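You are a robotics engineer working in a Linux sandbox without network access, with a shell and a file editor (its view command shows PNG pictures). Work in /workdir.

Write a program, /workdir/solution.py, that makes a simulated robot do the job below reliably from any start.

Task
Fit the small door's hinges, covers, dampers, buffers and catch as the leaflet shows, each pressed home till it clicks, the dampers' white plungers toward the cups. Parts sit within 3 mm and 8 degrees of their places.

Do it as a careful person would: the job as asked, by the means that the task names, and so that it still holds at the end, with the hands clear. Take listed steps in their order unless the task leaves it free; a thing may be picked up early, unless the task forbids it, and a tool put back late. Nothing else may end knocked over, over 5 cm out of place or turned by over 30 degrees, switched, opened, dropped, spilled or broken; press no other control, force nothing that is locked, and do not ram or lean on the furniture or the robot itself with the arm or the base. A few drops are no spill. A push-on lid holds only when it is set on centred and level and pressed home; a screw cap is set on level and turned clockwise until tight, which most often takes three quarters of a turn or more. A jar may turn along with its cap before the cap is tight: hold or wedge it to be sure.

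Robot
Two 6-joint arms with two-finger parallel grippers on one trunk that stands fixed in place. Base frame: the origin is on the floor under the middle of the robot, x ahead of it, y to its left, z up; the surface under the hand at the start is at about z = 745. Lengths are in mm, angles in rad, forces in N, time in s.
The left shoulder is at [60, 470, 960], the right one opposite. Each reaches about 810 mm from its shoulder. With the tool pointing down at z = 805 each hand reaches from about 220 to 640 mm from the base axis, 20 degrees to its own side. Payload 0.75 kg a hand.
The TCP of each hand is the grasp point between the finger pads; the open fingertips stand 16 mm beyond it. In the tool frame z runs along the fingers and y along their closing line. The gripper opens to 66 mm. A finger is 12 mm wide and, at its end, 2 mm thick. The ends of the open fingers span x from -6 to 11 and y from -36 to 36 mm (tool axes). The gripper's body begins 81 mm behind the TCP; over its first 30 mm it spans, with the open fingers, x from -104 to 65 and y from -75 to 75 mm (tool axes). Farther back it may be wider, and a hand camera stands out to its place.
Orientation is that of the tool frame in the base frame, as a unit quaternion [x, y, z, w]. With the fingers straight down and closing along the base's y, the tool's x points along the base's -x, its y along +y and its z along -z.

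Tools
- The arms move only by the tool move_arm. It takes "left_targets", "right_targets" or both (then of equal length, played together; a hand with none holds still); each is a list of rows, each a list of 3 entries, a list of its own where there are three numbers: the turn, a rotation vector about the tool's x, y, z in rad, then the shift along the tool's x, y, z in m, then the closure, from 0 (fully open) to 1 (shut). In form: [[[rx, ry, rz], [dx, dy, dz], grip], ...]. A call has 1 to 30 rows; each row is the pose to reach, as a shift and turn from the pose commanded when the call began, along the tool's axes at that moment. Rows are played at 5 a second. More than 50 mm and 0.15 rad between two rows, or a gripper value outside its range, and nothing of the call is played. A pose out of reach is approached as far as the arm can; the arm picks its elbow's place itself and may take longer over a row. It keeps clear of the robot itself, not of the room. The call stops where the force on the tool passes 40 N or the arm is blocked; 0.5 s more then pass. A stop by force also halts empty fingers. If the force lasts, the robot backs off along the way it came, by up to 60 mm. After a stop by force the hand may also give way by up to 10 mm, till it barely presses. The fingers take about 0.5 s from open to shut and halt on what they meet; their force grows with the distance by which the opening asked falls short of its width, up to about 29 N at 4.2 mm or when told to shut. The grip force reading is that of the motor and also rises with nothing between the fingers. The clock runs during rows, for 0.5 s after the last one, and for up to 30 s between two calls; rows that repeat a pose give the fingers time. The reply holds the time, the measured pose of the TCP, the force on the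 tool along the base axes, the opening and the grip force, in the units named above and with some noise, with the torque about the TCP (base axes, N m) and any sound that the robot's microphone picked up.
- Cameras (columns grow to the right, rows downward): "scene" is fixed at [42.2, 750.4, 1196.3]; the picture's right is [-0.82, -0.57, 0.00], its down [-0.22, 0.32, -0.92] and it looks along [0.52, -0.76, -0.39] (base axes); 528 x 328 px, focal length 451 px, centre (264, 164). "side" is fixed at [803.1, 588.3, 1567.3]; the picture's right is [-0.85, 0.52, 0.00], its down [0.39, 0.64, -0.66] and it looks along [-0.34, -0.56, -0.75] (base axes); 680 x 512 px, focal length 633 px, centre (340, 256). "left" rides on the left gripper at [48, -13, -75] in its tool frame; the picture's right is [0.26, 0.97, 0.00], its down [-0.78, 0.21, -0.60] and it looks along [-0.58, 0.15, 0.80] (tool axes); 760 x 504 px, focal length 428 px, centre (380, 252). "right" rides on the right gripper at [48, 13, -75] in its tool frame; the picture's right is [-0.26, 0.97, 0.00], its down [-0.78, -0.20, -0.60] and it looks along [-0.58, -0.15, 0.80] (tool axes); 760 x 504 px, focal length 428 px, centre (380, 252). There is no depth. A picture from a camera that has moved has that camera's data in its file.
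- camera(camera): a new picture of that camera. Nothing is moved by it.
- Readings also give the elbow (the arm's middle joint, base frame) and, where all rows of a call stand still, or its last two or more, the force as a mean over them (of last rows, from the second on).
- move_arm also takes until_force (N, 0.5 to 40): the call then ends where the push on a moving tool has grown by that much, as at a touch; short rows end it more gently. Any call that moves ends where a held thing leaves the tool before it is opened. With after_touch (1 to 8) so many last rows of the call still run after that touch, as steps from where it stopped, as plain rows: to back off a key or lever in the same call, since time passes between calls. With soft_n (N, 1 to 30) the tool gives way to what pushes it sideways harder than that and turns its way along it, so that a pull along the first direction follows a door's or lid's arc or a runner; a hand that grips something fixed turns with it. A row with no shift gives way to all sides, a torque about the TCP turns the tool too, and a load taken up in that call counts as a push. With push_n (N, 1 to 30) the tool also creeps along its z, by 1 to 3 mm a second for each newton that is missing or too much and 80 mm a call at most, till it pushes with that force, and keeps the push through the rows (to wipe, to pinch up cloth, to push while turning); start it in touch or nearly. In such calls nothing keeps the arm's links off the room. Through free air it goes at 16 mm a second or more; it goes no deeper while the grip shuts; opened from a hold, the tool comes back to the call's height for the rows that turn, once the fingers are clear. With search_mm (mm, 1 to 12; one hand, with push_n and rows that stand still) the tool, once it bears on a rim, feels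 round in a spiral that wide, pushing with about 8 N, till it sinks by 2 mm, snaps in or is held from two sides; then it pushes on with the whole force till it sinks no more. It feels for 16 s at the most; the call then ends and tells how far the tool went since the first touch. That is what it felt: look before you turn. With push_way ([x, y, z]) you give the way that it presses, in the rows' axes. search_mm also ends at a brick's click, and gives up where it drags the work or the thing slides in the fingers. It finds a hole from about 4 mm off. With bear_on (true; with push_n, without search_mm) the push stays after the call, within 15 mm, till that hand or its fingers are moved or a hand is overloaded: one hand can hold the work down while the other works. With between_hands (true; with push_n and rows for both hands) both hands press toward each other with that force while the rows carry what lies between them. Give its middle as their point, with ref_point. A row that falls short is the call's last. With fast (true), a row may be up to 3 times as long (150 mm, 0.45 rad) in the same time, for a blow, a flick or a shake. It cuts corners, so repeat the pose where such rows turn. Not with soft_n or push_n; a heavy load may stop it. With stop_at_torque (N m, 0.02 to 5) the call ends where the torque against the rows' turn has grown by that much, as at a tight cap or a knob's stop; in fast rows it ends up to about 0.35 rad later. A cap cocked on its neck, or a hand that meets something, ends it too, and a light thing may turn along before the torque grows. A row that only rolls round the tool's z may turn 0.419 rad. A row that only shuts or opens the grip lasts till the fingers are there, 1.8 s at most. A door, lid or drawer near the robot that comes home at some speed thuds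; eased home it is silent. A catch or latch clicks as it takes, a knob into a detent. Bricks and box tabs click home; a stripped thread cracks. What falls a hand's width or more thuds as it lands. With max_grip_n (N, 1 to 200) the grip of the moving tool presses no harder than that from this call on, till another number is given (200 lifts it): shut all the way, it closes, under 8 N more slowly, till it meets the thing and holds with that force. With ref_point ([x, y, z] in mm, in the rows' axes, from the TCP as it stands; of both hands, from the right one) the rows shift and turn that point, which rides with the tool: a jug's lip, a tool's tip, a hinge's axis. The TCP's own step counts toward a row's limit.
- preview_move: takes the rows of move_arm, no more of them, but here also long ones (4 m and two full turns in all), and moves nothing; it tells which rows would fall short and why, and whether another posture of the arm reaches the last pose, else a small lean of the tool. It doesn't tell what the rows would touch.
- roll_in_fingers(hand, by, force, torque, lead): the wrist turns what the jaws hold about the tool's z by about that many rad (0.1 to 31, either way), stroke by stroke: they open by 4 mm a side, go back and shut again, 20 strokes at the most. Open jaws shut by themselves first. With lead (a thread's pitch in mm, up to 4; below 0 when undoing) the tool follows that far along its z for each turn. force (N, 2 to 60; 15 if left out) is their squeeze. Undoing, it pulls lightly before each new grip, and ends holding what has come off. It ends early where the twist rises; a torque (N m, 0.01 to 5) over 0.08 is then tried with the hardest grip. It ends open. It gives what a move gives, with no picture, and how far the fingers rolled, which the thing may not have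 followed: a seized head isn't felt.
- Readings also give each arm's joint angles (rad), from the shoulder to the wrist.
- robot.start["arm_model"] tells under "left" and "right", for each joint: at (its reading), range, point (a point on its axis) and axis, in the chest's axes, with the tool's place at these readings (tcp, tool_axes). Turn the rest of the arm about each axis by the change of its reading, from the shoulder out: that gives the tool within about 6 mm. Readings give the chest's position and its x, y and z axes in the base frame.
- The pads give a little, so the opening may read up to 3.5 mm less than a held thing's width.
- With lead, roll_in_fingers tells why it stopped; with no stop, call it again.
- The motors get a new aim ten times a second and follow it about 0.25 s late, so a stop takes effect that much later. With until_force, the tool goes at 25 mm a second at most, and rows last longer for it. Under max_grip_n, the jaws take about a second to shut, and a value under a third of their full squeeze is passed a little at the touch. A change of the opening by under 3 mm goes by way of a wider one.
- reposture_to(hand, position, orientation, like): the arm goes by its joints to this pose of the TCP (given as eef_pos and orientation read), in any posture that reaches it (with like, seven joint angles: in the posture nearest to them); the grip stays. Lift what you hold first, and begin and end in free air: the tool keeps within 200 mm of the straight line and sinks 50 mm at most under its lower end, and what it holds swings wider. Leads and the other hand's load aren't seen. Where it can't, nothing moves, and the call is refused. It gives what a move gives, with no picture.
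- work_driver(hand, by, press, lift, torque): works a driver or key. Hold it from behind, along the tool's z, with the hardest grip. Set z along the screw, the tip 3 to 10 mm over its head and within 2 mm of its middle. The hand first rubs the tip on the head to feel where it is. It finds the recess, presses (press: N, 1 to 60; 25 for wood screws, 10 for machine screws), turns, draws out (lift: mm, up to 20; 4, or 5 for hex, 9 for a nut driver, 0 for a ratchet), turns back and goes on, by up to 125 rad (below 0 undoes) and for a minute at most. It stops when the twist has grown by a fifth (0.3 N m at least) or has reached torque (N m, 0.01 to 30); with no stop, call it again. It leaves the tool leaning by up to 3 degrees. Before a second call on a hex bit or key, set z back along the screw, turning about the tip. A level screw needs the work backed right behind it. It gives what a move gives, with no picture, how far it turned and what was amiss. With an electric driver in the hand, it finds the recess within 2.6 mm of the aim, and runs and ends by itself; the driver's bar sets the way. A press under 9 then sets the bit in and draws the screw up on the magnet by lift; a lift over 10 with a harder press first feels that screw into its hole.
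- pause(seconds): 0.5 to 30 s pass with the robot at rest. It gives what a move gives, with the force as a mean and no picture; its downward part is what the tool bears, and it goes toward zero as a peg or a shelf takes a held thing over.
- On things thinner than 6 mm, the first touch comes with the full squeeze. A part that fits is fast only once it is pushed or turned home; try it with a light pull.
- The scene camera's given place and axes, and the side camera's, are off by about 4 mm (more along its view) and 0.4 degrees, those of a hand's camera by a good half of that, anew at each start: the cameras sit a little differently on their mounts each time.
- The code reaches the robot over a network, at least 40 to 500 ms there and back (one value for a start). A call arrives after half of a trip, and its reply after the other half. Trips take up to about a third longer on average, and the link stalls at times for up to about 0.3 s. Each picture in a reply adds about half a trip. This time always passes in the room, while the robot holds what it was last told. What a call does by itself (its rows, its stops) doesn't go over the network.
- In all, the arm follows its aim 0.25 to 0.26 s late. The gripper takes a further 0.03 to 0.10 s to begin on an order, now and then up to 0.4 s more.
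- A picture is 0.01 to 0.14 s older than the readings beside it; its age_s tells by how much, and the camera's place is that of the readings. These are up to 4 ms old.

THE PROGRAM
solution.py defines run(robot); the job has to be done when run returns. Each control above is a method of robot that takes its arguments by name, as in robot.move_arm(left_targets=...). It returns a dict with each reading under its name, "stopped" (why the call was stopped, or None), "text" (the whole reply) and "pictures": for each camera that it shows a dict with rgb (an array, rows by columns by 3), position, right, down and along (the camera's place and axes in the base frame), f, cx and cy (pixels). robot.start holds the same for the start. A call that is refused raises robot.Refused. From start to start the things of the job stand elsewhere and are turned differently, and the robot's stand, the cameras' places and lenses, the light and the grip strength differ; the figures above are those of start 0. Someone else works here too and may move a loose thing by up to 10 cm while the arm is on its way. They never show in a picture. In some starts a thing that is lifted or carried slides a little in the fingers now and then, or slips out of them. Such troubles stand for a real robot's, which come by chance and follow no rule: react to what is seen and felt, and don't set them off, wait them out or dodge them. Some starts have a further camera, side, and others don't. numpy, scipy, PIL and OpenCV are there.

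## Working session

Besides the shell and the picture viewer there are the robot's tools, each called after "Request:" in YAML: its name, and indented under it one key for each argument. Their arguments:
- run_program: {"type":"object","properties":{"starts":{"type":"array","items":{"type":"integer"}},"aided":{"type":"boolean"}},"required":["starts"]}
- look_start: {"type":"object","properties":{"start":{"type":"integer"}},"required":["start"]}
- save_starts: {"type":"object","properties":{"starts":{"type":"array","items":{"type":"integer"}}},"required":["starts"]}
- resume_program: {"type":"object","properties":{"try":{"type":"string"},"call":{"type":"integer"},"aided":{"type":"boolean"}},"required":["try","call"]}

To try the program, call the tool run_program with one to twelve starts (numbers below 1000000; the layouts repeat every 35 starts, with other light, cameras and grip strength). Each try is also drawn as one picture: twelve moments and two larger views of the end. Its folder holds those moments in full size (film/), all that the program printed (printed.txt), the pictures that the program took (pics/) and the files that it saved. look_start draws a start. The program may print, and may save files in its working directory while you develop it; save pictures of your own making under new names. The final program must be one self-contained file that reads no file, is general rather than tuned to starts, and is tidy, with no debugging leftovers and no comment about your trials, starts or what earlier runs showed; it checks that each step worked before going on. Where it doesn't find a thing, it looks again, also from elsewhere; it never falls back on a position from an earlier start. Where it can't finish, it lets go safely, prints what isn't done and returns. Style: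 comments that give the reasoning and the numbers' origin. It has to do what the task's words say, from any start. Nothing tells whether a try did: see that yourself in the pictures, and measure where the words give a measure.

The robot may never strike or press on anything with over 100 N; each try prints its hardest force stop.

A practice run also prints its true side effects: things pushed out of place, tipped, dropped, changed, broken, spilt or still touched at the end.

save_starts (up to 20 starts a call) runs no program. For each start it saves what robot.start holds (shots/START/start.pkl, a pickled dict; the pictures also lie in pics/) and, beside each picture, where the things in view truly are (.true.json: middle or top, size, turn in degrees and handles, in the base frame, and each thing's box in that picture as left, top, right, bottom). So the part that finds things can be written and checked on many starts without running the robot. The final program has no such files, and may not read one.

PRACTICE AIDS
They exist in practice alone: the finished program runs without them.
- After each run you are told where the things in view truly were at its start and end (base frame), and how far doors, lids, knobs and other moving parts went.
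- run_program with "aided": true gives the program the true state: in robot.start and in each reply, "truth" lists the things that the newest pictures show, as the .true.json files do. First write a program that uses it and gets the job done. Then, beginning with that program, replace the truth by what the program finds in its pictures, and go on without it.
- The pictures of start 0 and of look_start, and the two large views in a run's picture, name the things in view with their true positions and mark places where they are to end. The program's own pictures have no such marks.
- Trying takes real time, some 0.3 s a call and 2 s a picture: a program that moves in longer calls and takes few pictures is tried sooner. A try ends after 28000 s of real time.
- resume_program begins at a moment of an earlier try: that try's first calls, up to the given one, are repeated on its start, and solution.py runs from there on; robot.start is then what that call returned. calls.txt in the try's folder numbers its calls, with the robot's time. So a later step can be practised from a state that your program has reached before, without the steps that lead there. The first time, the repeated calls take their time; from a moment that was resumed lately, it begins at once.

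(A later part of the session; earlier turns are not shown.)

```bash
cd /workdir; cat src/i_job.py
```

```text
# ----------------------------------------------------------------- the job

class Move:
    """One carry: the arm, its grasp and the skew with which it takes the part, and the tool's poses at both ends.

    Without a target the part is just put somewhere else, in the hope that it lies better there.
    """

    def __init__(self, cost, arm, grasp, skew, source, target, seating):
        self.cost, self.arm, self.grasp, self.skew = cost, arm, grasp, skew
        self.source, self.target, self.seating = source, target, seating


class Job(Cell):
    """Planning the carries, and making them."""

    CARRY = 6.      # the cost of setting a part down and taking it up again
    # The attitudes in which a part may be set down: its direction that points up, the cost,
    # and whether it settles so even if it is let go of 20 degrees askew.
    RESTS = {HINGE: [(HINGE.rests[0], 0, True)], COVER: [(Z, 0, True)],
             DAMPER: [(Z, 0, True), (Y, 0, True), (-Y, 0, True), (X, 3, False)],
             BUFFER: [(X, 0, True), (Z, 1.5, False)],
             CATCH: [(CATCH.rests[2], 0, True), (X, .5, True), (Z, .5, False)]}
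    # N: parts snap at 5 to 10, and slide in the fingers from 14 on. From 15 on, a push on a hinge's arm
    # (or on its damper) levers the hinge out again.
    PUSH = 12
    # Where the shut fingertips press on a part that stands in its seat, and how hard at the most.
    CROWN = {HINGE: ((10, 0, 1.5), 22), COVER: ((0, 0, 5.6), 20), DAMPER: ((4, 0, 13.2), 13),
             BUFFER: ((0, 0, 9.5), 20), CATCH: ((0, 0, 9), 20)}

    ELBOW_ROOM = .06      # rad that the joints should have left at a seat: pressing takes about that of the shoulder
    PATIENCE = 16         # steps for one seat; turning a part over takes three

    def __init__(self, robot, jig, leaflet):
        super().__init__(robot, jig, leaflet)
        self.seats, self.first_jig = seats(), jig

    def spots(self, part):
        """Free, flat places to set a part down on: three before the door, and one beyond each end of the board."""
        relief, size = self.relief(part), max(part.kind.radius, 32)
        others = np.array([p.middle[:2] for p in self.parts if p is not part] + [[1e3, 0]])
        places = np.array([(x, y, TABLE) for x in range(-265, 1, 10) for y in range(-480, 481, 20)], float)
        merit = np.minimum(norm(places[:, None, :2] - others).min(1), 130)
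        merit -= 1e3 * (relief.gap(places[:, None], 40) < -.1)
        front, end = BOARD_BOX[0] - 12 - size, BOARD_BOX[3] + 30 + size
        return [places[(merit - norm((places[:, :2] - wanted) * [.6, .3])).argmax()]
                for wanted in ((front, -220), (front, 0), (front, 220), (-80, -end), (-80, end))]

    def placings(self, part):
        """The poses in which the part may be set down, with their costs and whether they may be askew."""
        kind, relief, found = part.kind, self.relief(part), []
        for spot, (up, cost, askew) in itertools.product(self.spots(part), self.RESTS[kind]):
            for yaw in range(0, 1 if kind.axial and up[2] == 1 else 360, 30):
                R = turn(Z, yaw) @ frame(up, [1, .01, .02]).T
                T = pose(R, spot - [*(R @ kind.middle)[:2], (kind.corners @ R[2]).min()])
                if relief.gap(apply(T, kind.skin[::20]), 6) > -.5:
                    found.append((T, cost, askew))
        return found

    def plan(self, part, seat, aside=False):
        """The first carry of the cheapest way into the seat, with up to three stops on the table; or None.

        With aside, that first carry is to end on the table.
        """
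        kind, grasps, relief = part.kind, GRASPS[part.kind], self.relief(part)

        def options(T, wanted=True, skew=np.eye(4)):
            """Costs and tool poses of all grasps at T, for one arm after the other."""
            found = [grasp_costs(arm, kind, T, relief, wanted, skew) for arm in self.arms]
            return np.array([f[0] for f in found]), np.array([f[1] for f in found])

        def best(ends):
            """An end gives, for each arm and grasp, the cost from the carry's end on and the tool's pose there."""
            starts, later = np.array([take[0] for take in takes]), np.array([end[0] for end in ends])
            costs = starts.min(0) + grasps.costs + later.min(0)
            side, grasp = i = np.unravel_index(costs.argmin(), costs.shape)
            (_, sources, skew), (_, targets, seating) = takes[starts.argmin(0)[i]], ends[later.argmin(0)[i]]
            return Move(costs[i], self.arms[side], grasp, skew, sources[i], targets and targets(side, grasp), seating)

        def stop(costs, tools, askew):
            """The costs of setting the part down at a placing, square or askew, and the tool's pose for that."""
            extra = np.where(askew or grasps.ASKEW == 0, .6 * np.abs(grasps.ASKEW), np.inf)
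            costs = costs[:, grasps.neighbours] + extra[:, None]
            return costs.min(1), lambda side, grasp: tools[side, grasps.neighbours[costs[side, :, grasp].argmin(), grasp]]

        takes = [(*options(part.pose), np.eye(4))]
        seating, targets = options(shift(0, 0, 1) @ seat, grasps.seating > 0)
        ends = [(seating + (np.inf if aside else 0), lambda *i: shift(0, 0, -1) @ targets[i], True)]
        if best(ends).cost > self.CARRY + 2:
            placings = self.placings(part)
            tables = [options(T) for T, _, _ in placings]
            stops = [stop(*table, askew) for table, (_, _, askew) in zip(tables, placings)]
            price = self.CARRY + np.array([cost for _, cost, _ in placings])[:, None, None]
            taking, leaving = (np.array([costs for costs, _ in each]) for each in (tables, stops))
            onward = seating
            for _ in range(3):
                rest = price + (taking + grasps.costs + onward).min((1, 2), keepdims=True)      # from each placing on
                onward = np.minimum(seating, (leaving + rest).min(0))
            ends += [(costs + later, tools, False) for (costs, tools), later in zip(stops, rest)]
            if best(ends).cost > 2 * self.CARRY:
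                for skew, cost in SKEWS:
                    costs, tools = options(part.pose, skew=skew)
                    takes.append((costs + cost, tools, skew))
            if np.isfinite(seating).any():
                ends.append((np.full(seating.shape, 60.), None, False))
        move = best(ends)
        return move if np.isfinite(move.cost) else None

    def refit(self, part, views):
        """The best fit of a part near where it was last seen."""
        kind = part.kind
        fit = Fit(kind, part.pose, views, (2, 2, 1.4, 1, .7, .5))
        if fit.share < kind.plain + .1 or kind.axial:
            fit = max(fit, search(kind, views, part.middle, .5 * kind.radius + 6) or fit, key=lambda fit: fit.merit)
        self.note('located', kind.name, round(fit.share, 2), fit.matched.round(), np.round(apart(kind, fit.pose, part.pose), 1), fit.pose)
        if fit.share < kind.plain - .15:
            part.lost = True
            raise Setback(f'the {kind.name} is not where it was')
        return fit

    def shut(self, arm, width, over=2.):
        """Shuts the fingers gently on something this wide; False if they end otherwise. The pads give by up to 3.5 mm."""
        arm.set_grip(*(width + np.array([4, 1, -2, -5, -5])), 0, 0)
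        self.note('closed', arm.opening, width)
        return -4.5 < arm.opening - width < over

    def pick(self, part, move, views):
        arm, kind, tool = move.arm, part.kind, move.source
        width, relief = GRASPS[kind].widths[move.grasp], self.relief(part)
        spare = next((s for s in (14, 10, 7) if relief.gap(apply(tool, finger_points(width + s)), 2) > .7), 5)
        # The fingers come down along the part's sides, which need not be upright.
        across = (tool @ inv(move.skew))[:3, 1]
        slant = across * [1, 1, 0] * across[2] / (across[2] ** 2 - 1)
        arm.tried.append(tool)
        arm.set_grip(width + spare)
        self.travel(arm, shift(30 * Z + 20 * slant) @ tool)
        # A last look: someone may have moved it meanwhile.
        fit = Fit(kind, part.pose, views + [self.look(arm, part)], (1.4, 1, .5))
        self.note('last look', fit.matched.round(), fit.total.round(), inv(part.pose) @ fit.pose)
        if fit.matched[-1] < .35 * fit.total[-1] - 3:
            raise Setback(f'the {kind.name} has moved')
        tool, part.pose = fit.pose @ inv(part.pose) @ tool, fit.pose
        self.heard.clear()
        arrived = arm.lower(tool, within=min(.15 * spare, 1.2), level=.8, slant=slant)
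        if not arrived and (arm.tool() - tool)[2, 3] > 2.5:
            raise Setback(f'the fingers met something over the {kind.name}')
        arm.relax()
        arm.lower(tool, within=1.2, level=1., slant=slant)
        if not self.shut(arm, width, 2 + 15 * norm(rotvec(move.skew[:3, :3]))):
            raise Setback(f'the fingers missed the {kind.name}')
        # The fingers have centred the part between them, whatever their own error was.
        error = inv(arm.tool()) @ tool
        arm.load, arm.hold = part, shift(error[:3, 3] * [1, 0, 1]) @ inv(GRASPS[kind].tools[move.grasp])
        part.pokes, part.fast = 0, False
        arm.line(shift(0, 0, 15) @ arm.tool(), 5)
        self.check_grip(arm)

    def find_hold(self, arm, eyes, trusting=True):
        """Measures how the part sits in the fingers, where it may have slid; False if it is not seen there."""
        self.check_grip(arm)
        part, kind = arm.load, arm.load.kind
        views, reaches = self.looks(eyes, part), (3, 2, 1.4, 1, .7, .5)
        part.pose = arm.tool() @ arm.hold
        # The pads leave it free to slide along them and to swing about the closing line.
        carry = adjoint(inv(arm.hold) @ shift(NIP))
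        firm, slid = (carry @ spread(*sizes) @ carry.T for sizes in (([.6, 1, .6], .4), ([1.5, 8, 1.5], [2.5, .8, 2.5])))
        fit = Fit(kind, part.pose, views, reaches, (part.pose, slid))
        if fit.share < kind.plain:
            guesses = [arm.tool() @ shift(NIP + [x, 0, z]) @ pose(turn(Y, swing)) @ shift(-NIP) @ arm.hold
                       for x, z in ((0, 0), (-4, 0), (4, 0), (0, -4), (0, 4)) for swing in (-30, -15, 0, 15, 30)]
            fit = max([fit] + [Fit(kind, g, views, reaches, (g, slid)) for g in guesses], key=lambda fit: fit.merit)
        self.note('hold', kind.name, (fit.matched / (fit.total + 1e-9)).round(2), fit.total.round(), inv(part.pose) @ fit.pose, np.sqrt(fit.doubt.diagonal()[3:]), arm.opening)
        if trusting:      # unless the pictures speak against it, it still sits as it was taken
            unmoved = Fit(kind, part.pose, views, reaches[2:], (part.pose, firm))
            self.note('firm', (unmoved.matched / (unmoved.total + 1e-9)).round(2), inv(part.pose) @ unmoved.pose)
            fit = unmoved if unmoved.share > fit.share - .04 else fit
        seen = fit.share > kind.plain - .2
        if seen:
            part.pose, arm.hold = fit.pose, inv(arm.tool()) @ fit.pose
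        return seen

    def let_go(self, arm):
        """Opens the fingers a little and lifts the hand off. Any move before they are open could pull a part out."""
        if arm.load:
            arm.load.pose, arm.load = arm.tool() @ arm.hold, None
        arm.set_grip(*(arm.opening + np.array([0, 3, 9, 9])))
        arm.relax()
        arm.line(shift(0, 0, 25) @ arm.tool(), 6)

    def hand_cost(self, arm, tools, leeway=1., least=.02):
        """What it costs to have the loaded hand there; its fingers may reach too low by leeway mm."""
        return posture_cost(arm, tools, least) + crowding_cost(
            self.relief(), shift(0, 0, leeway) @ tools, np.full(len(tools), arm.opening - 2))

    def grounded(self, arm, tools):
        """These poses, raised or lowered till the held part or a fingertip is on the table."""
        points = np.r_[apply(arm.hold, arm.load.kind.corners), finger_points(arm.opening)]
        tools = tools.copy()
        tools[..., 2, 3] += TABLE - apply(tools, points)[..., 2].min(-1)
        return tools

    def set_down(self, arm, tool):
        """Puts the held part on the table, with the hand at about this pose."""
        goal = tool @ arm.hold
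        self.travel(arm, shift(0, 0, 25) @ tool)
        self.find_hold(arm, [arm])
        # A part that has slid is set down as it now sits, unless the hand can follow it.
        following = self.grounded(arm, goal @ inv(arm.hold))
        tool = following if np.isfinite(self.hand_cost(arm, following[None]))[0] else self.grounded(arm, tool)
        self.heard.clear()
        arm.lower(tool, short=-1.5, within=2)
        self.let_go(arm)

    def put_away(self, arm):
        """Sets the held part down on a free spot, as nearly upright as the hand can turn it."""
        tools = self.grounded(arm, np.array([
            pose(upright(lean, toward, roll), spot) for spot in self.spots(arm.load) for lean in range(0, 51, 10)
            for toward in range(0, 360, 30) for roll in range(0, 360, 30)]))
        tilts = np.arccos(np.clip((tools @ arm.hold)[:, 2] @ np.r_[arm.load.kind.rests[0], 0], -1, 1))
        costs = posture_cost(arm, tools, .05) + 4 * tilts
        best = np.argsort(costs)[:1500]
        costs = self.hand_cost(arm, tools[best], least=.05) + 4 * tilts[best]
        costs[self.relief().gap(apply(tools[best] @ arm.hold, arm.load.kind.skin[::40]), 6) < -.5] = np.inf
        if not np.isfinite(costs).any():
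            raise Setback('no place to set it down')
        arm.tried.append(tools[best[costs.argmin()]])
        self.set_down(arm, arm.tried[-1])

    def aim_at(self, arm, seat):
        """The tool's pose that has the held part in its seat. At the end of its reach it may be a few degrees off."""
        kind = arm.load.kind
        goal = aligned(kind, seat.pose, arm.tool() @ arm.hold)
        tilts = np.array([(0, 0, 0)] + [way * size for size in (2, 4) for way in circle(0, 0, 0, 1, 8)])
        tools = np.array([goal @ pose(rot(np.radians(tilt))) @ inv(arm.hold) for tilt in tilts])
        costs = self.hand_cost(arm, tools, max(kind.depth / 2, 1.5), .002) + 2 * norm(tilts)
        if not np.isfinite(costs).any():
            raise Setback(f'the {kind.name} has slid too far in the fingers')
        return tools[costs.argmin()]

    def insert(self, arm, seat, tool, width):
        """Brings the held part into its seat, presses it and lets go."""
        part, kind = arm.load, arm.load.kind
        tip, clip = -kind.depth * Z, kind in (COVER, DAMPER)
        arm.tried.append(tool)
        self.travel(arm, shift(0, 0, kind.depth + 25) @ tool)
        watched = self.watch(arm, part, shift(0, 0, kind.depth + 6) @ tool)
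        eyes = [arm] + [self.other(arm)] * watched
        self.heard.clear()
        arm.lower(tool, short=kind.depth + 7, within=2)
        # A miss may come from an error in the measuring, so later attempts aim a little beside it.
        # A cover or a damper straddles the hinge with under 1 mm to spare sideways.
        nudges = [0 * Y, Y, -Y, 1.8 * Y, -1.8 * Y, 0 * Y] if clip else [0 * X, 0 * X, .8 * X, -.8 * X, .8 * Y, -.8 * Y]
        for attempt, nudge in enumerate(nudges):
            for turned in (False, True):
                arm.relax()
                if not (self.find_hold(arm, eyes, attempt == 0) and -3 < arm.opening - width < .8):
                    raise Setback(f'the {kind.name} does not sit squarely in the fingers')
                tool = shift(nudge) @ self.aim_at(arm, seat)
                if turned or norm(rotvec(tool[:3, :3].T @ arm.tool()[:3, :3])) < .06:
                    break
                arm.line(shift(0, 0, kind.depth + 9) @ tool)      # turn first, and measure anew
            point = apply(arm.hold, tip)

            def entered():
                return kind.depth + seat.pose[2, 3] - (arm.tool() @ arm.hold)[2, 3]

            # Only the chamfers, about 1 mm wide, guide it in. On the rim it is not pressed: it would swing.
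            self.heard.clear()
            if arm.lower(tool, point, kind.depth + 1, .35):
                arm.lower(tool, point, max(kind.depth - 3.5, 0), .5)
            if entered() > 3 and kind.depth > 5:
                arm.lower(tool, point, 1.5, 1.5)
            elif entered() > .8:
                arm.press(point, 6)
            inside = entered() > min(3.5, kind.depth - 2.5)
            if inside:
                arm.press(point, self.PUSH)
            self.note('inserted', kind.name, attempt, inside, self.heard, inv(aligned(kind, seat.pose, part.pose)) @ arm.tool() @ arm.hold)
            # What stands in a hole can be let go of and poked; a cover or a damper might shift.
            if self.heard or (inside and (not clip or attempt == len(nudges) - 1)):
                break
            arm.relax()
            arm.line(shift(0, 0, kind.depth + 8) @ tool, 5)
        else:
            raise Setback(f'the {kind.name} does not enter')
        self.let_go(arm)
        self.examine(part, seat, eyes, self.heard == {'snap'})

    def poke(self, part, seat):
        """Presses a part that stands in its seat with the shut fingertips."""
        crown, most = self.CROWN[part.kind]
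        crown, corners, choices = apply(part.pose, np.array(crown)), finger_points(0), []
        crown[2] -= min(self.relief().gap(crown[None], 1) + 1, 0)      # a hinge may already wear its cover
        corners = corners[corners[:, 2] == FINGER_TIP]
        for arm, lean, swing, roll in itertools.product(self.arms, range(0, 56, 5), (-25, 0, 25), range(-90, 91, 30)):
            R = upright(lean, arm.bearing(crown) + swing, roll)
            tip = corners[corners @ R[2] < (corners @ R[2]).min() + .6].mean(0)
            choices.append((arm, pose(R, crown - R @ tip), tip))
        tools = np.array([tool for _, tool, _ in choices])
        costs = np.concatenate([posture_cost(arm, shift(0, 0, -2) @ own, .005)
                                for arm, own in zip(self.arms, np.split(tools, 2))])
        costs += crowding_cost(self.relief(), shift(0, 0, 3) @ tools, np.zeros(len(tools))) + 2 * tools[:, 2, 0] ** 2
        part.pokes += 1
        if not np.isfinite(costs).any():
            raise Setback(f'no way to press the {part.kind.name}')
        arm, tool, tip = choices[costs.argmin()]
        self.note('poke', arm.name, angle(tool[:3, 2], -Z).round(), tip, costs.min())
        arm.tried.append(tool)
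        arm.open_wide()
        self.travel(arm, shift(0, 0, 25) @ tool)
        self.look(arm)
        arm.set_grip(0, 0)
        self.heard.clear()
        if arm.lower(tool, tip, 2, .7):
            arm.lower(tool, tip, -1, 1.2)
        arm.press(tip, most)
        pressed = arm.force[2] > .8 * most and norm((apply(arm.tool(), tip) - crown)[:2]) < 4
        self.note('poked', self.heard, apply(arm.tool(), tip) - crown, arm.force)
        arm.relax()
        arm.line(shift(0, 0, 25) @ arm.tool(), 6)
        self.examine(part, seat, [], self.heard == {'snap'}, pressed)

    def examine(self, part, seat, eyes, snapped, pressed=False):
        """Looks whether a part is home.

        A snap is not always heard; one that has not snapped springs back by 1.3 mm, however hard it was pressed.
        """
        kind, goal = part.kind, aligned(part.kind, seat.pose, part.pose)

        def seated(views):
            return Fit(kind, goal, views, (3, 2, 1.4, 1, .7, .5), (goal, spread(6, 3)))

        fit = seated(self.looks(eyes, part)) if len(eyes) > 1 else None
        if fit is None or fit.share < kind.plain:
            views = self.inspect(apply(goal, kind.middle), part)
            fit = seated(views)
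            if fit.share < kind.plain - .08:
                self.note('not seated?', round(fit.share, 2), inv(goal) @ fit.pose)
                fit = self.refit(part, views)
        part.pose = fit.pose
        proud = part.pose[2, 3] - seat.pose[2, 3]
        part.fast = alike(kind, part.pose, seat.pose, 3, 6) and (snapped or (pressed and proud < .7))
        self.note('RESULT', kind.name, part.fast, self.heard, (fit.matched / (fit.total + 1e-9)).round(2), inv(aligned(kind, seat.pose, part.pose)) @ part.pose)

    def standing(self, seat):
        """The part that stands in this seat, pressed home or not; or None."""
        for part in self.parts:
            if part.kind is seat.kind and not part.lost and all(part is not arm.load for arm in self.arms):
                off = (part.pose - seat.pose)[:3, 3]
                if part.fast and norm(off) < 10 or (norm(off[:2]) < 2.5 and off[2] < max(part.kind.depth - 2, 2.5) and
                                                    apart(part.kind, part.pose, seat.pose)[1] < 14):
                    return part
        return None

    def pull_nearer(self, seat):
        """Slides the jig a little toward the nearer arm if this seat is at the very end of its reach.

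        The hand takes the post at that end of the board and pulls straight away from the jig's middle.
        Each mm frees 0.006 rad. The jig may end 50 mm from where it was; 38 leave room for the error.
        """
        grasps = GRASPS[seat.kind]
        tools = likenesses(seat.kind, seat.pose)[:, None] @ grasps.tools[grasps.seating > 0]
        rooms = [arm.room(arm.solve(tools[tools[..., 2, 2] < -.6])).max() for arm in self.arms]
        self.note('room', np.round(rooms, 3))
        wanted = min((2 * self.ELBOW_ROOM - max(rooms)) / .006, 38 - norm((self.jig - self.first_jig)[:2, 3]))
        if max(rooms) > self.ELBOW_ROOM or wanted < 8:
            return
        arm = self.arms[np.argmax(rooms)]
        post, width = np.array([-139.9, arm.side * 245, -5]), 16.
        tools = np.array([pose(R, post - R @ NIP) for R in (upright(lean) for lean in range(-30, 31, 10))])
        costs = posture_cost(arm, tools) + crowding_cost(self.relief(), tools, np.full(len(tools), width + 6))
        if not np.isfinite(costs).any():
            return
        tool, way = tools[costs.argmin()], unit((post - [-25, 0, 0]) * [1, 1, 0])
        arm.set_grip(width + 10)
        self.travel(arm, shift(0, 0, 30) @ tool)
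        self.look(arm)
        self.heard.clear()
        if not (arm.lower(tool, within=1, level=2) and self.shut(arm, width)):
            raise Setback('the fingers missed the post')
        tool, first = arm.tool(), arm.joints
        for far in range(4, 60, 4):      # the soft joints trail by some 10 mm under this load
            joints = arm.solve(shift(far * way) @ tool)
            arm.play([joints + arm.DRAG * np.clip((joints - first) / .002, -1, 1)] * 2)
            self.note('pull', far, (arm.tool() - tool)[:3, 3], arm.force)
            if (arm.tool() - tool)[:3, 3] @ way > wanted - 2:
                break
        arm.relax()
        self.jig_slid(shift((arm.tool() - tool)[:3, 3] * [1, 1, 0]))
        self.let_go(arm)
        self.shaken = True
        self.inspect(post + [70, 0, 0])

    def loose(self, seat):
        """The parts that stand in no other seat than this."""
        taken = [self.standing(other) for other in self.seats if other is not seat]
        return [part for part in self.parts if not part.lost and part not in taken]

    def carry(self, seat):
        """One carry toward filling this seat."""
        kind = seat.kind
        self.pull_nearer(seat)
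        # First comes what is in the way, or could not be taken any more once the seat is filled.
        outline = apply(seat.pose, kind.skin[::40])[:, None, :2]
        near = [p for p in self.loose(seat) if norm(outline - apply(p.pose, p.kind.skin[::40])[:, :2]).min() < 15]
        strays = [p for p in near if p.kind is not kind and p.shifts < 2]
        parts = strays[:1] or [p for p in near if p.kind is kind] or [p for p in self.loose(seat) if p.kind is kind]
        if not parts:
            raise Setback(f'no {kind.name} is in sight')
        place = next(s for s in self.undone() if s.kind is strays[0].kind).pose if strays else seat.pose
        moves = [self.plan(part, place) for part in parts * (len(parts) > 1)]
        part = parts[np.argmin([move.cost if move else 1e3 + self.dice.random() for move in moves] or 0)]
        part.shifts += bool(strays)
        views = self.inspect(part.middle, part)
        part.pose = self.refit(part, views).pose
        move = self.plan(part, place, bool(strays))
        if move is None:
            raise Setback(f'no way to take the {part.kind.name}')
        self.note('move', part.kind.name, move.arm.name, round(move.cost, 1), move.seating, move.grasp, 'skew', np.degrees(rotvec(move.skew[:3, :3])).round(), 'leans', angle(move.source[:3, 2], -Z).round(), move.target is not None and angle(move.target[:3, 2], -Z).round())
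        self.pick(part, move, views)
        if move.target is None:
            return self.put_away(move.arm)
        grasps = GRASPS[part.kind]
        tool = move.target @ inv(move.arm.hold @ grasps.tools[move.grasp])
        if move.seating:
            self.insert(move.arm, seat, tool, grasps.widths[move.grasp])
        else:
            self.set_down(move.arm, tool)

    def free_hands(self):
        """After a setback: what is still held is put away, and the hands are lifted clear."""
        for arm in self.arms:
            try:
                self.check_grip(arm)
                if arm.load:
                    self.put_away(arm)
            except Setback as setback:
                self.note('in free_hands', setback)
                if arm.load:      # down as far as it goes, wherever that is
                    self.heard.clear()
                    arm.lower(shift(0, 0, -self.headroom(arm, arm.tool())) @ arm.tool(), within=3)
            if arm.load or arm.grip > .95:
                self.let_go(arm)

    def fill(self, seat):
        """One step toward having a part home in this seat."""
        self.free_hands()
        wanted = [each.kind for each in self.seats]
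        if any(part.lost for part in self.parts) or all(part.kind is not seat.kind for part in self.loose(seat)):
            self.survey(wanted)
            if len(self.parts) < len(wanted):
                self.survey(wanted)
        part = self.standing(seat)
        if part and part.pokes < 2:
            self.poke(part, seat)
        else:
            self.carry(seat)

    def undone(self):
        return [seat for seat in self.seats if not getattr(self.standing(seat), 'fast', False)]

    def attempt(self, step, *arguments):
        """Takes a step; False if it ends in a setback."""
        try:
            step(*arguments)
        except (Setback, np.linalg.LinAlgError) as setback:
            print('setback:', setback)
            return False
        return True

    def withdraw(self):
        self.free_hands()
        for arm in self.arms:
            self.park(arm)

    def work(self):
        """Fills the seats in their order, and stops at one that will not be filled."""
        while self.undone() and self.undone()[0].tries < self.PATIENCE:
            seat = self.undone()[0]
            seat.tries += 1
            self.note('step', seat)
            self.attempt(self.fill, seat)
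        for _ in range(3):
            if self.attempt(self.withdraw):
                break


def run(robot):
    pictures = robot.start['pictures']
    fixed = [name for name in ('scene', 'side') if name in pictures]
    views = [View(pictures[name]) for name in fixed]
    # If the first pictures do not show the jig and its leaflet: new ones, and then the hands' cameras too.
    for again in (fixed, fixed + list(HANDS), []):
        jig = find_jig(views)
        leaflet = None if jig is None else find_leaflet(views, jig)
        if leaflet is not None:
            break
        views = [View(robot.camera(camera=name)['pictures'][name]) for name in again]
    else:
        return print('Nothing is done: the jig and its leaflet are not in sight.')
    job = Job(robot, jig, leaflet)
    job.work()
    undone = ', '.join(seat.name for seat in job.undone())
    print(f'Not done: {undone}.' if undone else 'All parts are home.')
```

```bash
cd /workdir; cat src/g_cell.py src/e_parts.py
```

```text
# ---------------------------------------------------------------- the cell

class Cell:
    """The robot and what it knows of its table."""

    # Where each hand's camera looks in a survey: x, distance from the middle line, and the hand's roll.
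    SURVEY = ((-120, 80, 30), (-120, 200, 30), (-60, 300, 30), (-40, 360, 0), (-60, 400, -30), (-160, 240, -30))

    def __init__(self, robot, jig, leaflet):
        self.robot, self.reply, self.jig, self.leaflet, self.parts = robot, robot.start, jig, leaflet, []
        self.heard = set()      # the sounds since this was last cleared: a part snaps home, or pops loose
        self.shaken = False     # the jig is known to have slid, but not exactly how far
        self.surveys, self.dice = 0, np.random.default_rng(0)
        self.arms = [Arm(self, name, jig) for name in HANDS]
        self.mapped = None, None
        for arm in self.arms:
            arm.find_fingers(robot.start['pictures'][arm.name])
            arm.look(robot.start['pictures'][arm.name])

    def call(self, name, **arguments):
        try:
            self.reply = getattr(self.robot, name)(**arguments)
        except self.robot.Refused as refusal:
            raise Setback(f'refused: {refusal}') from refusal
        sounds = self.reply['text'].partition('heard:')[2]
        self.heard.update(sound for sound in ('snap', 'pop') if sound in sounds)
        if 'pop' in sounds:      # a part near a hand has come loose
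            for part in self.parts:
                if any(norm(arm.tool()[:3, 3] - part.middle) < 110 for arm in self.arms):
                    part.fast, part.pokes = False, 0
        return self.reply

    def jig_slid(self, T):
        """The jig now stands at T in its former frame. What lies on its board has come along."""
        self.note('JIG SLID', T)
        self.jig, self.leaflet = self.jig @ T, inv(T) @ self.leaflet
        self.mapped, self.shaken = (None, None), False
        for part in self.parts:
            if box_distance(part.middle[None] * [1, 1, 0] + BOARD * Z, np.array([BOARD_BOX]))[0] > 0:
                part.pose = inv(T) @ part.pose
        for arm in self.arms:
            arm.rebase(inv(T))

    def other(self, arm):
        return self.arms[arm is self.arms[0]]

    def relief(self, without=None):
        parts = [p for p in self.parts if p is not without and all(p is not arm.load for arm in self.arms)]
        key = [p.pose.tolist() for p in parts]
        if key != self.mapped[0]:
            self.mapped = key, Relief(self.jig, self.leaflet, parts)
        return self.mapped[1]

    def headroom(self, arm, tools):
        """How high the hand and its load are over everything within 12 mm sideways."""
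        points = np.r_[finger_points(arm.opening)[::3], BODY_POINTS]
        if arm.load:
            points = np.r_[points, apply(arm.hold, arm.load.kind.skin[::25])]
        return self.relief().gap(apply(tools, points), 12)

    def above(self, arm, tool):
        """The pose straight over this one from which the hand may travel: lagging joints cut corners by 20 mm."""
        return shift(0, 0, max(0, 22 - self.headroom(arm, tool))) @ tool

    def home(self, arm):
        return pose(upright(), [-230, arm.side * 330, 230])

    def way(self, arm, goal):
        """Joint waypoints to the goal that keep clear of the table's things and of the other arm, or None."""
        start, home, other = arm.joints, arm.solve(self.home(arm)), self.other(arm)
        balls = arm_balls(other, other.joints)
        least = min(25, balls_gap(arm_balls(arm, start), balls) - 3)
        raised = np.array([0, -.1, 0, 0, 0, 0])
        aside = np.array([.15 * arm.side, 0, 0, 0, 0, 0])
        for way in [[goal]] + [[start + k * raised, goal + k * raised, goal] for k in (.6, 1.5, 3)] + [
                [start + step, *stops, goal + step, goal] for k in (0, 1.5, 3) for stops in ([], [home])
                for step in (k * raised, k * raised + aside)]:
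            way = np.clip(way, *arm.limits.T)
            steps = [q for a, b in zip([start, *way], way) for q in arm.between(a, b, 30)]
            if self.headroom(arm, np.array([arm.tool(q) for q in steps])).min() > 14 and \
                    min(balls_gap(arm_balls(arm, q), balls) for q in steps) > least:
                return way
        return None

    def travel(self, arm, tool, polite=False):
        """Takes the hand straight up if need be, and across to this pose or to a safe height over it.

        An empty other hand that is in the way is sent home, unless this one is to be polite.
        """
        if self.headroom(arm, arm.tool()) < 19:
            arm.line(self.above(arm, arm.tool()), 12)
        other, goal = self.other(arm), arm.solve(self.above(arm, tool))
        gap = balls_gap(arm_balls(arm, arm.solve(tool)), arm_balls(other, other.joints))
        way = self.way(arm, goal)
        if not polite and not other.load and (way is None or len(way) > 3 or gap < 45):
            self.park(other)
            way = self.way(arm, goal)
        if way is None:
            raise Setback('no clear way')
        arm.follow(way)
        self.check_grip(arm)

    def check_grip(self, arm):
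        if arm.load and arm.opening < 6:
            arm.load.lost, arm.load = True, None
            raise Setback('the part slipped out')

    def park(self, arm):
        if norm((self.home(arm) - arm.tool())[:3, 3]) > 30:
            self.travel(arm, self.home(arm), True)

    def hand_shapes(self, arm):
        tool = arm.tool()
        return [(finger_shape(arm.opening), tool), (BODY, tool)]

    def looks(self, arms, without=None):
        """Pictures from these hands, taken at once, with all that may stand in front of a part noted in them."""
        pictures = [self.robot.camera(camera=arm.name)['pictures'][arm.name] for arm in arms]
        for arm in self.arms:
            if arm.load:
                arm.load.pose = arm.tool() @ arm.hold
        parts = [p for p in self.parts if not p.lost]
        near = [(p.kind.shape, p.pose) for p in parts if without and p is not without and
                norm(p.middle - without.middle) < 90]
        views = []
        for arm, picture in zip(arms, pictures):
            hands = self.hand_shapes(self.other(arm))
            view = arm.look(picture, hands + [(p.kind.shape, p.pose) for p in parts])
            view.blockers = [(shape, inv(view.pose) @ T) for shape, T in hands + near + [(JIG, np.eye(4))]]
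            views.append(view)
        return views

    def look(self, arm, without=None):
        return self.looks([arm], without)[0]

    def outlooks(self, arm, target, distances, rolls=(0,), swings=(0,)):
        """Poses in reach and in free air from which this hand's camera sees the target, and their costs."""
        tools = np.array([arm.sighting(upright(lean, arm.bearing(target) + swing, roll), target, distance, 135)
                          for lean in (-15, 0, 10, 20, 30, 40, 50) for swing in swings for roll in rolls
                          for distance in distances])
        costs = posture_cost(arm, tools)
        good = np.isfinite(costs)
        good[good] = self.headroom(arm, tools[good]) > 22
        return tools[good], costs[good]

    def watch(self, arm, part, tool):
        """Sets the other hand's camera where it best sees the part that this arm will hold at that pose, if it can."""
        eye, T = self.other(arm), tool @ arm.hold
        points = apply(T, part.kind.skin[::len(part.kind.skin) // 120])
        points = points[points[:, 2] < T[2, 3] + 14]
        target, balls = points.mean(0), arm_balls(arm, arm.solve(tool))
        shapes = [(finger_shape(arm.opening), tool), (BODY, tool)] + [
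            (p.kind.shape, p.pose) for p in self.parts if p is not part and norm(p.middle - target) < 90]
        own = (tool @ arm.lens)[:3, 3] - target
        tools, costs = self.outlooks(eye, target, (170, 200, 235, 275, 320, 370, 430), (-40, 0, 40), range(-60, 61, 20))
        lines = (tools @ eye.lens)[:, :3, 3] - target
        merits = 200 / norm(lines) * norm(np.cross(unit(lines), unit(own))) / (1 + .1 * costs)
        merits *= np.minimum(unit(lines)[:, 2] / .45, 1)
        best = 0, None
        for i in np.argsort(-merits):
            if merits[i] > best[0] and balls_gap(arm_balls(eye, eye.solve(tools[i])), balls) > 60:
                hidden = np.any([shape.hides(apply(inv(S), points), apply(inv(S), target + lines[i]), 0)
                                 for shape, S in shapes], 0)
                best = max(best, (merits[i] * (1.05 - hidden.mean()), i))
        if best[1] is None or self.way(eye, eye.solve(tools[best[1]])) is None:
            return False
        self.travel(eye, tools[best[1]], True)
        return True

    def inspect(self, point, part=None):
        """Three close pictures of a place from different sides, by the arm that has the best view."""
        choices = []
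        for arm in self.arms:
            tools, costs = self.outlooks(arm, point, (180, 220, 270, 340), range(-90, 91, 30), (-40, 0, 40))
            lines = (tools @ arm.lens)[:, :3, 3] - point
            costs = .3 * costs + norm(lines) / 100 + 6 * np.maximum(.6 - unit(lines)[:, 2], 0)
            chosen, total = [], 0
            for _ in range(3 * (len(costs) > 0)):
                chosen.append(costs.argmin())
                total += costs.min()
                costs = costs + 3 * np.exp(-(norm(unit(lines) - unit(lines[chosen[-1]])) / .6) ** 2)
            chosen.sort(key=lambda i: arm.solve(tools[i])[5] * (1 if arm.joints[5] < 0 else -1))
            if chosen:
                choices.append((total - .002 * arm.side * point[1], arm, tools[chosen]))
        if not choices:
            raise Setback('no place to look from')
        _, arm, tools = min(choices, key=lambda choice: choice[0])
        arm.open_wide()
        views = []
        for tool in tools:
            self.travel(arm, tool)
            views.append(self.look(arm, part))
        return views

    def survey(self, wanted):
        """Looks over the whole table for those of the wanted kinds (one entry a part) that are not known.

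        Each later survey looks from other places, and also where a part was last seen.
        """
        targets = np.array([(x, side * y, -side * roll) for side in (1, -1) for x, y, roll in self.SURVEY] + [
            (*part.middle[:2], roll) for part in self.parts if part.lost for roll in (-40, 40)], float)
        targets += self.dice.normal(size=targets.shape) * [50, 40, 15] * min(self.surveys / 2, 1)
        self.surveys += 1
        self.parts, views = [part for part in self.parts if not part.lost], []
        for arm in self.arms:
            self.park(self.other(arm))
            arm.open_wide(66)
            for x, y, roll in targets[targets[:, 1] * arm.side > 0]:
                point = np.array([x, y, TABLE + 6])
                tools = np.array([arm.sighting(upright(lean, arm.bearing(point), roll), point, 360, 215)
                                  for lean in range(-20, 51, 10)])
                good = (arm.room(arm.solve(tools)) > .03) & (self.headroom(arm, tools) > 22)
                if good.any():
                    self.travel(arm, tools[good.argmax()])
                    views.append(self.look(arm))
        survey = Survey(views, Relief(self.jig, self.leaflet, []), self.leaflet)
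        for part in self.parts:
            survey.explain(part.kind, part.pose)
        for kind in DAMPER, HINGE, COVER, CATCH, BUFFER:      # the plainest and largest first
            missing = wanted.count(kind) - sum(part.kind is kind for part in self.parts)
            if missing:
                self.parts += [Part(kind, T) for T in survey.find(kind, missing)]
        self.note('survey', [(p.kind.name, p.middle.round().tolist()) for p in self.parts])


# ----------------------------------------------------------- finding parts

class Fit:
    """A part's pose fitted to the edges in several views at once."""

    def __init__(self, kind, first, views, reaches, prior=None):
        """reaches are in mm; prior is a pose and the covariance of a twist in that pose's frame."""
        expected, doubt = prior or (first, None)
        about = adjoint(shift(-kind.middle))
        if doubt is None:
            information = about.T @ np.linalg.inv(spread([20, 20, 1 if kind.axial else 20], kind.radius / 2)) @ about
        else:
            information = np.linalg.inv(doubt)
        self.kind, self.pose = kind, first
        slack = [np.zeros(6) for _ in views]      # each camera may give a little, as far as it is in doubt
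        for reach in reaches:
            normal = information.copy()
            side = information @ untwist(inv(self.pose) @ expected) * (doubt is not None)
            self.matched, self.total, kept = np.zeros(len(views)), np.zeros(len(views)), []
            for i, view in enumerate(views):
                T = twist(slack[i]) @ inv(view.pose) @ self.pose
                pixels = np.clip(reach * view.focal / max(apply(T, kind.middle)[2], 50), 2, 16)
                rows, offset, weight, self.total[i] = view.measure(
                    kind.shape, T, pixels, view.blockers if reach < 1.5 else ())
                self.matched[i] = weight @ np.exp(-.5 * offset ** 2)
                weighted = rows.T * (.7 * weight * robust(offset, max(.6 * pixels, 1.2)))
                stiff, A = np.linalg.inv(view.doubt), adjoint(T)
                own = weighted @ rows
                give = np.linalg.inv(own + stiff)
                pull = weighted @ offset - stiff @ slack[i]
                normal += A.T @ (own - own @ give @ own) @ A
                side = side + A.T @ (weighted @ offset - own @ give @ pull)
                kept.append((give, pull, own @ A))
            step = np.linalg.solve(normal, side)
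            slack = [s + give @ (pull - coupling @ step) for s, (give, pull, coupling) in zip(slack, kept)]
            self.pose = self.pose @ twist(step)
        self.doubt = np.linalg.inv(normal)
        self.share = self.matched.sum() / max(self.total.sum(), 1)
        self.merit = self.matched.sum() - (kind.plain - .15) * self.total.sum()

    @property
    def middle(self):
        return apply(self.pose, self.kind.middle)


def edge_channels(view, point, cells, mm):
    """Eight maps round a point, one per direction of edge, in cells of mm; the jig's own edges count little."""
    image, scale = view.crop(view.image, point, 4 * cells, mm / 4)
    gx, gy = (cv2.Scharr(image, -1, *d) / 32 / min(scale, 1) for d in ((1, 0), (0, 1)))
    gx, gy = (2 * g - g.mean(2, keepdims=True) for g in (gx, gy))      # a change of hue counts double
    xx, yy, xy = (gx * gx).mean(2), (gy * gy).mean(2), (gx * gy).mean(2)
    strength, way = np.hypot(xx - yy, 2 * xy), np.arctan2(2 * xy, xx - yy) / 2
    free = view.crop(cv2.erode(view.free, np.ones((5, 5))), point, 4 * cells, mm / 4)[0]
    lines = view.crop(view.backdrop()[1].astype('f4'), point, 4 * cells, mm / 4)[0]
    strength = strength / (strength + 12) * free * (1 - .75 * lines)
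    maps = [(strength * np.cos(way - k * np.pi / 8) ** 12).reshape(cells, 4, cells, 4).max((1, 3)) for k in range(8)]
    maps = np.array([cv2.GaussianBlur(m.astype('f4'), (0, 0), .7) for m in maps])
    return maps - .6 * maps.mean(0)


def search(kind, views, point, span, tries=10):
    """The best pose of a part of this kind whose middle is within span mm of the point, or None.

    Outlines of the part in every attitude are slid over each view; the places
    on which the views agree are fitted properly and compared.
    """
    views = [v for v in views if v.usable(v.project(point))]
    if len(views) < 2:
        return None
    mm = kind.radius / 14
    reach = int(span / mm) + 2
    cells, wide = 2 * (reach + 19) + 1, 2 * reach + 1
    steps = np.arange(2 - reach, reach - 1) * mm
    offsets = np.array(list(itertools.product(steps, steps, steps)))
    offsets = offsets[(norm(offsets) <= span + mm) & (point[2] + offsets[:, 2] > TABLE)]
    scores, places = [], []
    for view in views:
        seen, R = apply(inv(view.pose), point), view.pose[:3, :3].T

        def cell(offset):
            return (view.pixels(seen + offset) - view.pixels(seen)) * seen[2] / view.focal / mm

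        points, tangents = kind.outlines(unit(view.pose[:3, 3] - point) @ kind.turns)
        turned = (R @ kind.turns).transpose(0, 2, 1)
        at = cell(points @ turned)
        along = cell((points + .1 * tangents) @ turned) - at
        way = np.round(np.arctan2(along[..., 0], -along[..., 1]) * 8 / np.pi).astype(int) % 8
        at = np.clip(np.round(at), -19, 19).astype(int) + 19
        windows = np.lib.stride_tricks.sliding_window_view(edge_channels(view, point, cells, mm), (wide, wide), (1, 2))
        windows = np.ascontiguousarray(windows * 400).astype('i2')
        scores.append(sum(windows[way[:, k], at[:, k, 1], at[:, k, 0]] for k in range(64)).reshape(len(at), -1))
        place = np.clip(np.round(cell(offsets @ R.T)), -reach, reach).astype(int) + reach
        places.append(place[:, 1] * wide + place[:, 0])
    likely = np.argsort(-sum(s.max(1).astype(int) for s in scores))[:500]
    joint = sum(s[likely][:, place].astype('f4') for s, place in zip(scores, places))
    guesses = []
    for i in np.argsort(-joint.max(1)):
        R, middle = kind.turns[likely[i]], point + offsets[joint[i].argmax()]
        guess = pose(R, middle - R @ kind.middle)
        if -3 * mm < jig_distance(apply(guess, kind.corners)).min() < 3 * mm + 6 and \
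                not any(alike(kind, guess, other, 2.5 * mm, 22) for other in guesses):
            guesses.append(guess)
        if len(guesses) == tries:
            break
    fits = sorted((Fit(kind, g, views, mm * np.array([2, 2, 1.3, .8, .5, .3])) for g in guesses), key=lambda f: -f.merit)
    fits = [Fit(kind, f.pose, views, (1.4, 1.4, 1, .8, .5)) for f in fits[:3]]
    return max(fits, key=lambda f: f.merit, default=None)


def apart(kind, a, b):
    """How far apart two poses of a part are, in mm and degrees, its symmetry allowed for."""
    if kind.axial:
        degrees = angle(a[:3, 2], b[:3, 2])
    else:
        degrees = min(np.degrees(norm(rotvec(a[:3, :3].T @ b[:3, :3] @ turn(Z, yaw))))
                      for yaw in ((0, 180) if kind is COVER else (0,)))
    return norm(apply(a, kind.middle) - apply(b, kind.middle)), degrees


def alike(kind, a, b, mm, degrees):
    return all(np.less(apart(kind, a, b), (mm, degrees)))


class Survey:
    """Finds parts in pictures of the whole table: first by their odd colour, then by their outline."""

    CELL = 3.

    def __init__(self, views, relief, leaflet):
        self.views = views
        # The table is 1200 mm wide, with the jig in its middle.
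        x, y = np.mgrid[-330:270:self.CELL, -570:571:self.CELL]
        self.grid = np.dstack([x, y, 0 * x])
        self.grid[..., 2] = 7 - relief.gap(self.grid[:, :, None], 0)
        card = Shape()
        card.solid(np.r_[box(0, 0, -210, 210, 0, 312), box(180, 180, -210, 210, 104, 104)])
        for view in views:
            view.paint(view.free, card, inv(view.pose) @ leaflet, 0, 3)
        self.tints, self.odds, self.plains = zip(*(view.tints() for view in views))
        self.plains = [plain.astype('f4') for plain in self.plains]

    def explain(self, kind, T):
        """Takes a known part, with the rim of its shadow, out of the pictures."""
        for view, plain in zip(self.views, self.plains):
            view.paint(view.free, kind.shape, inv(view.pose) @ T, 0, 2)
            view.paint(plain, kind.shape, inv(view.pose) @ T, 0, 2, lambda pixels: pixels / 2)

    def pooled(self, kind):
        """How much each place of the table looks like this kind; a geometric mean, so that the views have to agree."""
        total, weights = np.log(.3) * .4, .4
        for view, odd, plain in zip(self.views, self.odds, self.plains):
            # The hinge takes on any colour. Shadows change the brightness by a third, but hardly the hue.
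            odd = norm(odd / [.1, .1, .35]) if kind is HINGE else odd[..., :2] @ unit(kind.tint[:2]) / .1
            maps = cv2.GaussianBlur(np.dstack([np.clip(odd, 0, 2) * plain, plain]).astype('f4'), (0, 0), 1.5)
            at = (view.project(self.grid) / 2 - .25).astype('f4')
            odd, seen = cv2.remap(maps, at, None, cv2.INTER_LINEAR).transpose(2, 0, 1)
            weight = seen * (seen > .3) * (360 / norm(self.grid - view.pose[:3, 3])) ** 2
            total, weights = total + weight * np.log(odd / np.maximum(seen, .3) + .2), weights + weight
        return (np.exp(total / weights) - .2) * (self.grid[..., 2] < 20)

    def nearest(self, point):
        """The four views that show this point best."""
        def seen(view):
            around = view.usable(view.project(point + circle(0, 0, 0, 14, 8))).mean()
            return view.usable(view.project(point)) * around / norm(view.pose[:3, 3] - point)
        return [view for view in sorted(self.views, key=seen)[-4:] if seen(view)]

    def off_colour(self, fit):
        """By how many spreads the colour inside a fitted outline differs from its kind's."""
        tints = [fit.kind.tint[None]]
        for view, tint, plain in zip(self.views, self.tints, self.plains):
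            inside = np.zeros(plain.shape, 'u1')
            view.paint(inside, fit.kind.shape, inv(view.pose) @ fit.pose, to_canvas=lambda pixels: pixels / 2)
            tints.append(tint[cv2.erode(inside, np.ones((2, 2))) * plain > 0])
        return norm((np.median(np.vstack(tints), 0) - fit.kind.tint) / fit.kind.tint_spread)

    def find(self, kind, count):
        """The poses of up to so many parts of this kind, from the blobs of about its size."""
        size = .3 * kind.radius / self.CELL
        blobs = cv2.GaussianBlur(self.pooled(kind), (0, 0), size)
        blobs -= .5 * cv2.GaussianBlur(blobs, (0, 0), 2 * size)
        fits = []      # scores and fits of different parts, the best first
        for _ in range(20):
            peak = np.unravel_index(blobs.argmax(), blobs.shape)
            if blobs[peak] < .15 or sum(score > kind.plain + .08 for score, _ in fits) >= count:
                break
            point = self.grid[peak]
            blobs[norm(self.grid[..., :2] - point[:2]) < .7 * kind.radius + 4] = 0
            fit = search(kind, self.nearest(point), point, .5 * kind.radius + 6)
            if fit:
                ranked = sorted(fits + [(fit.share - .08 * max(self.off_colour(fit) - 1.5, 0), fit)], key=lambda f: -f[0])
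                fits = [(score, fit) for i, (score, fit) in enumerate(ranked) if score > .3 + .35 * kind.plain and all(
                    norm(fit.middle - better.middle) > min(kind.radius + 2, 25) for _, better in ranked[:i])]
        for _, fit in fits[:count]:
            self.explain(kind, fit.pose)
        return [fit.pose for _, fit in fits[:count]]
```

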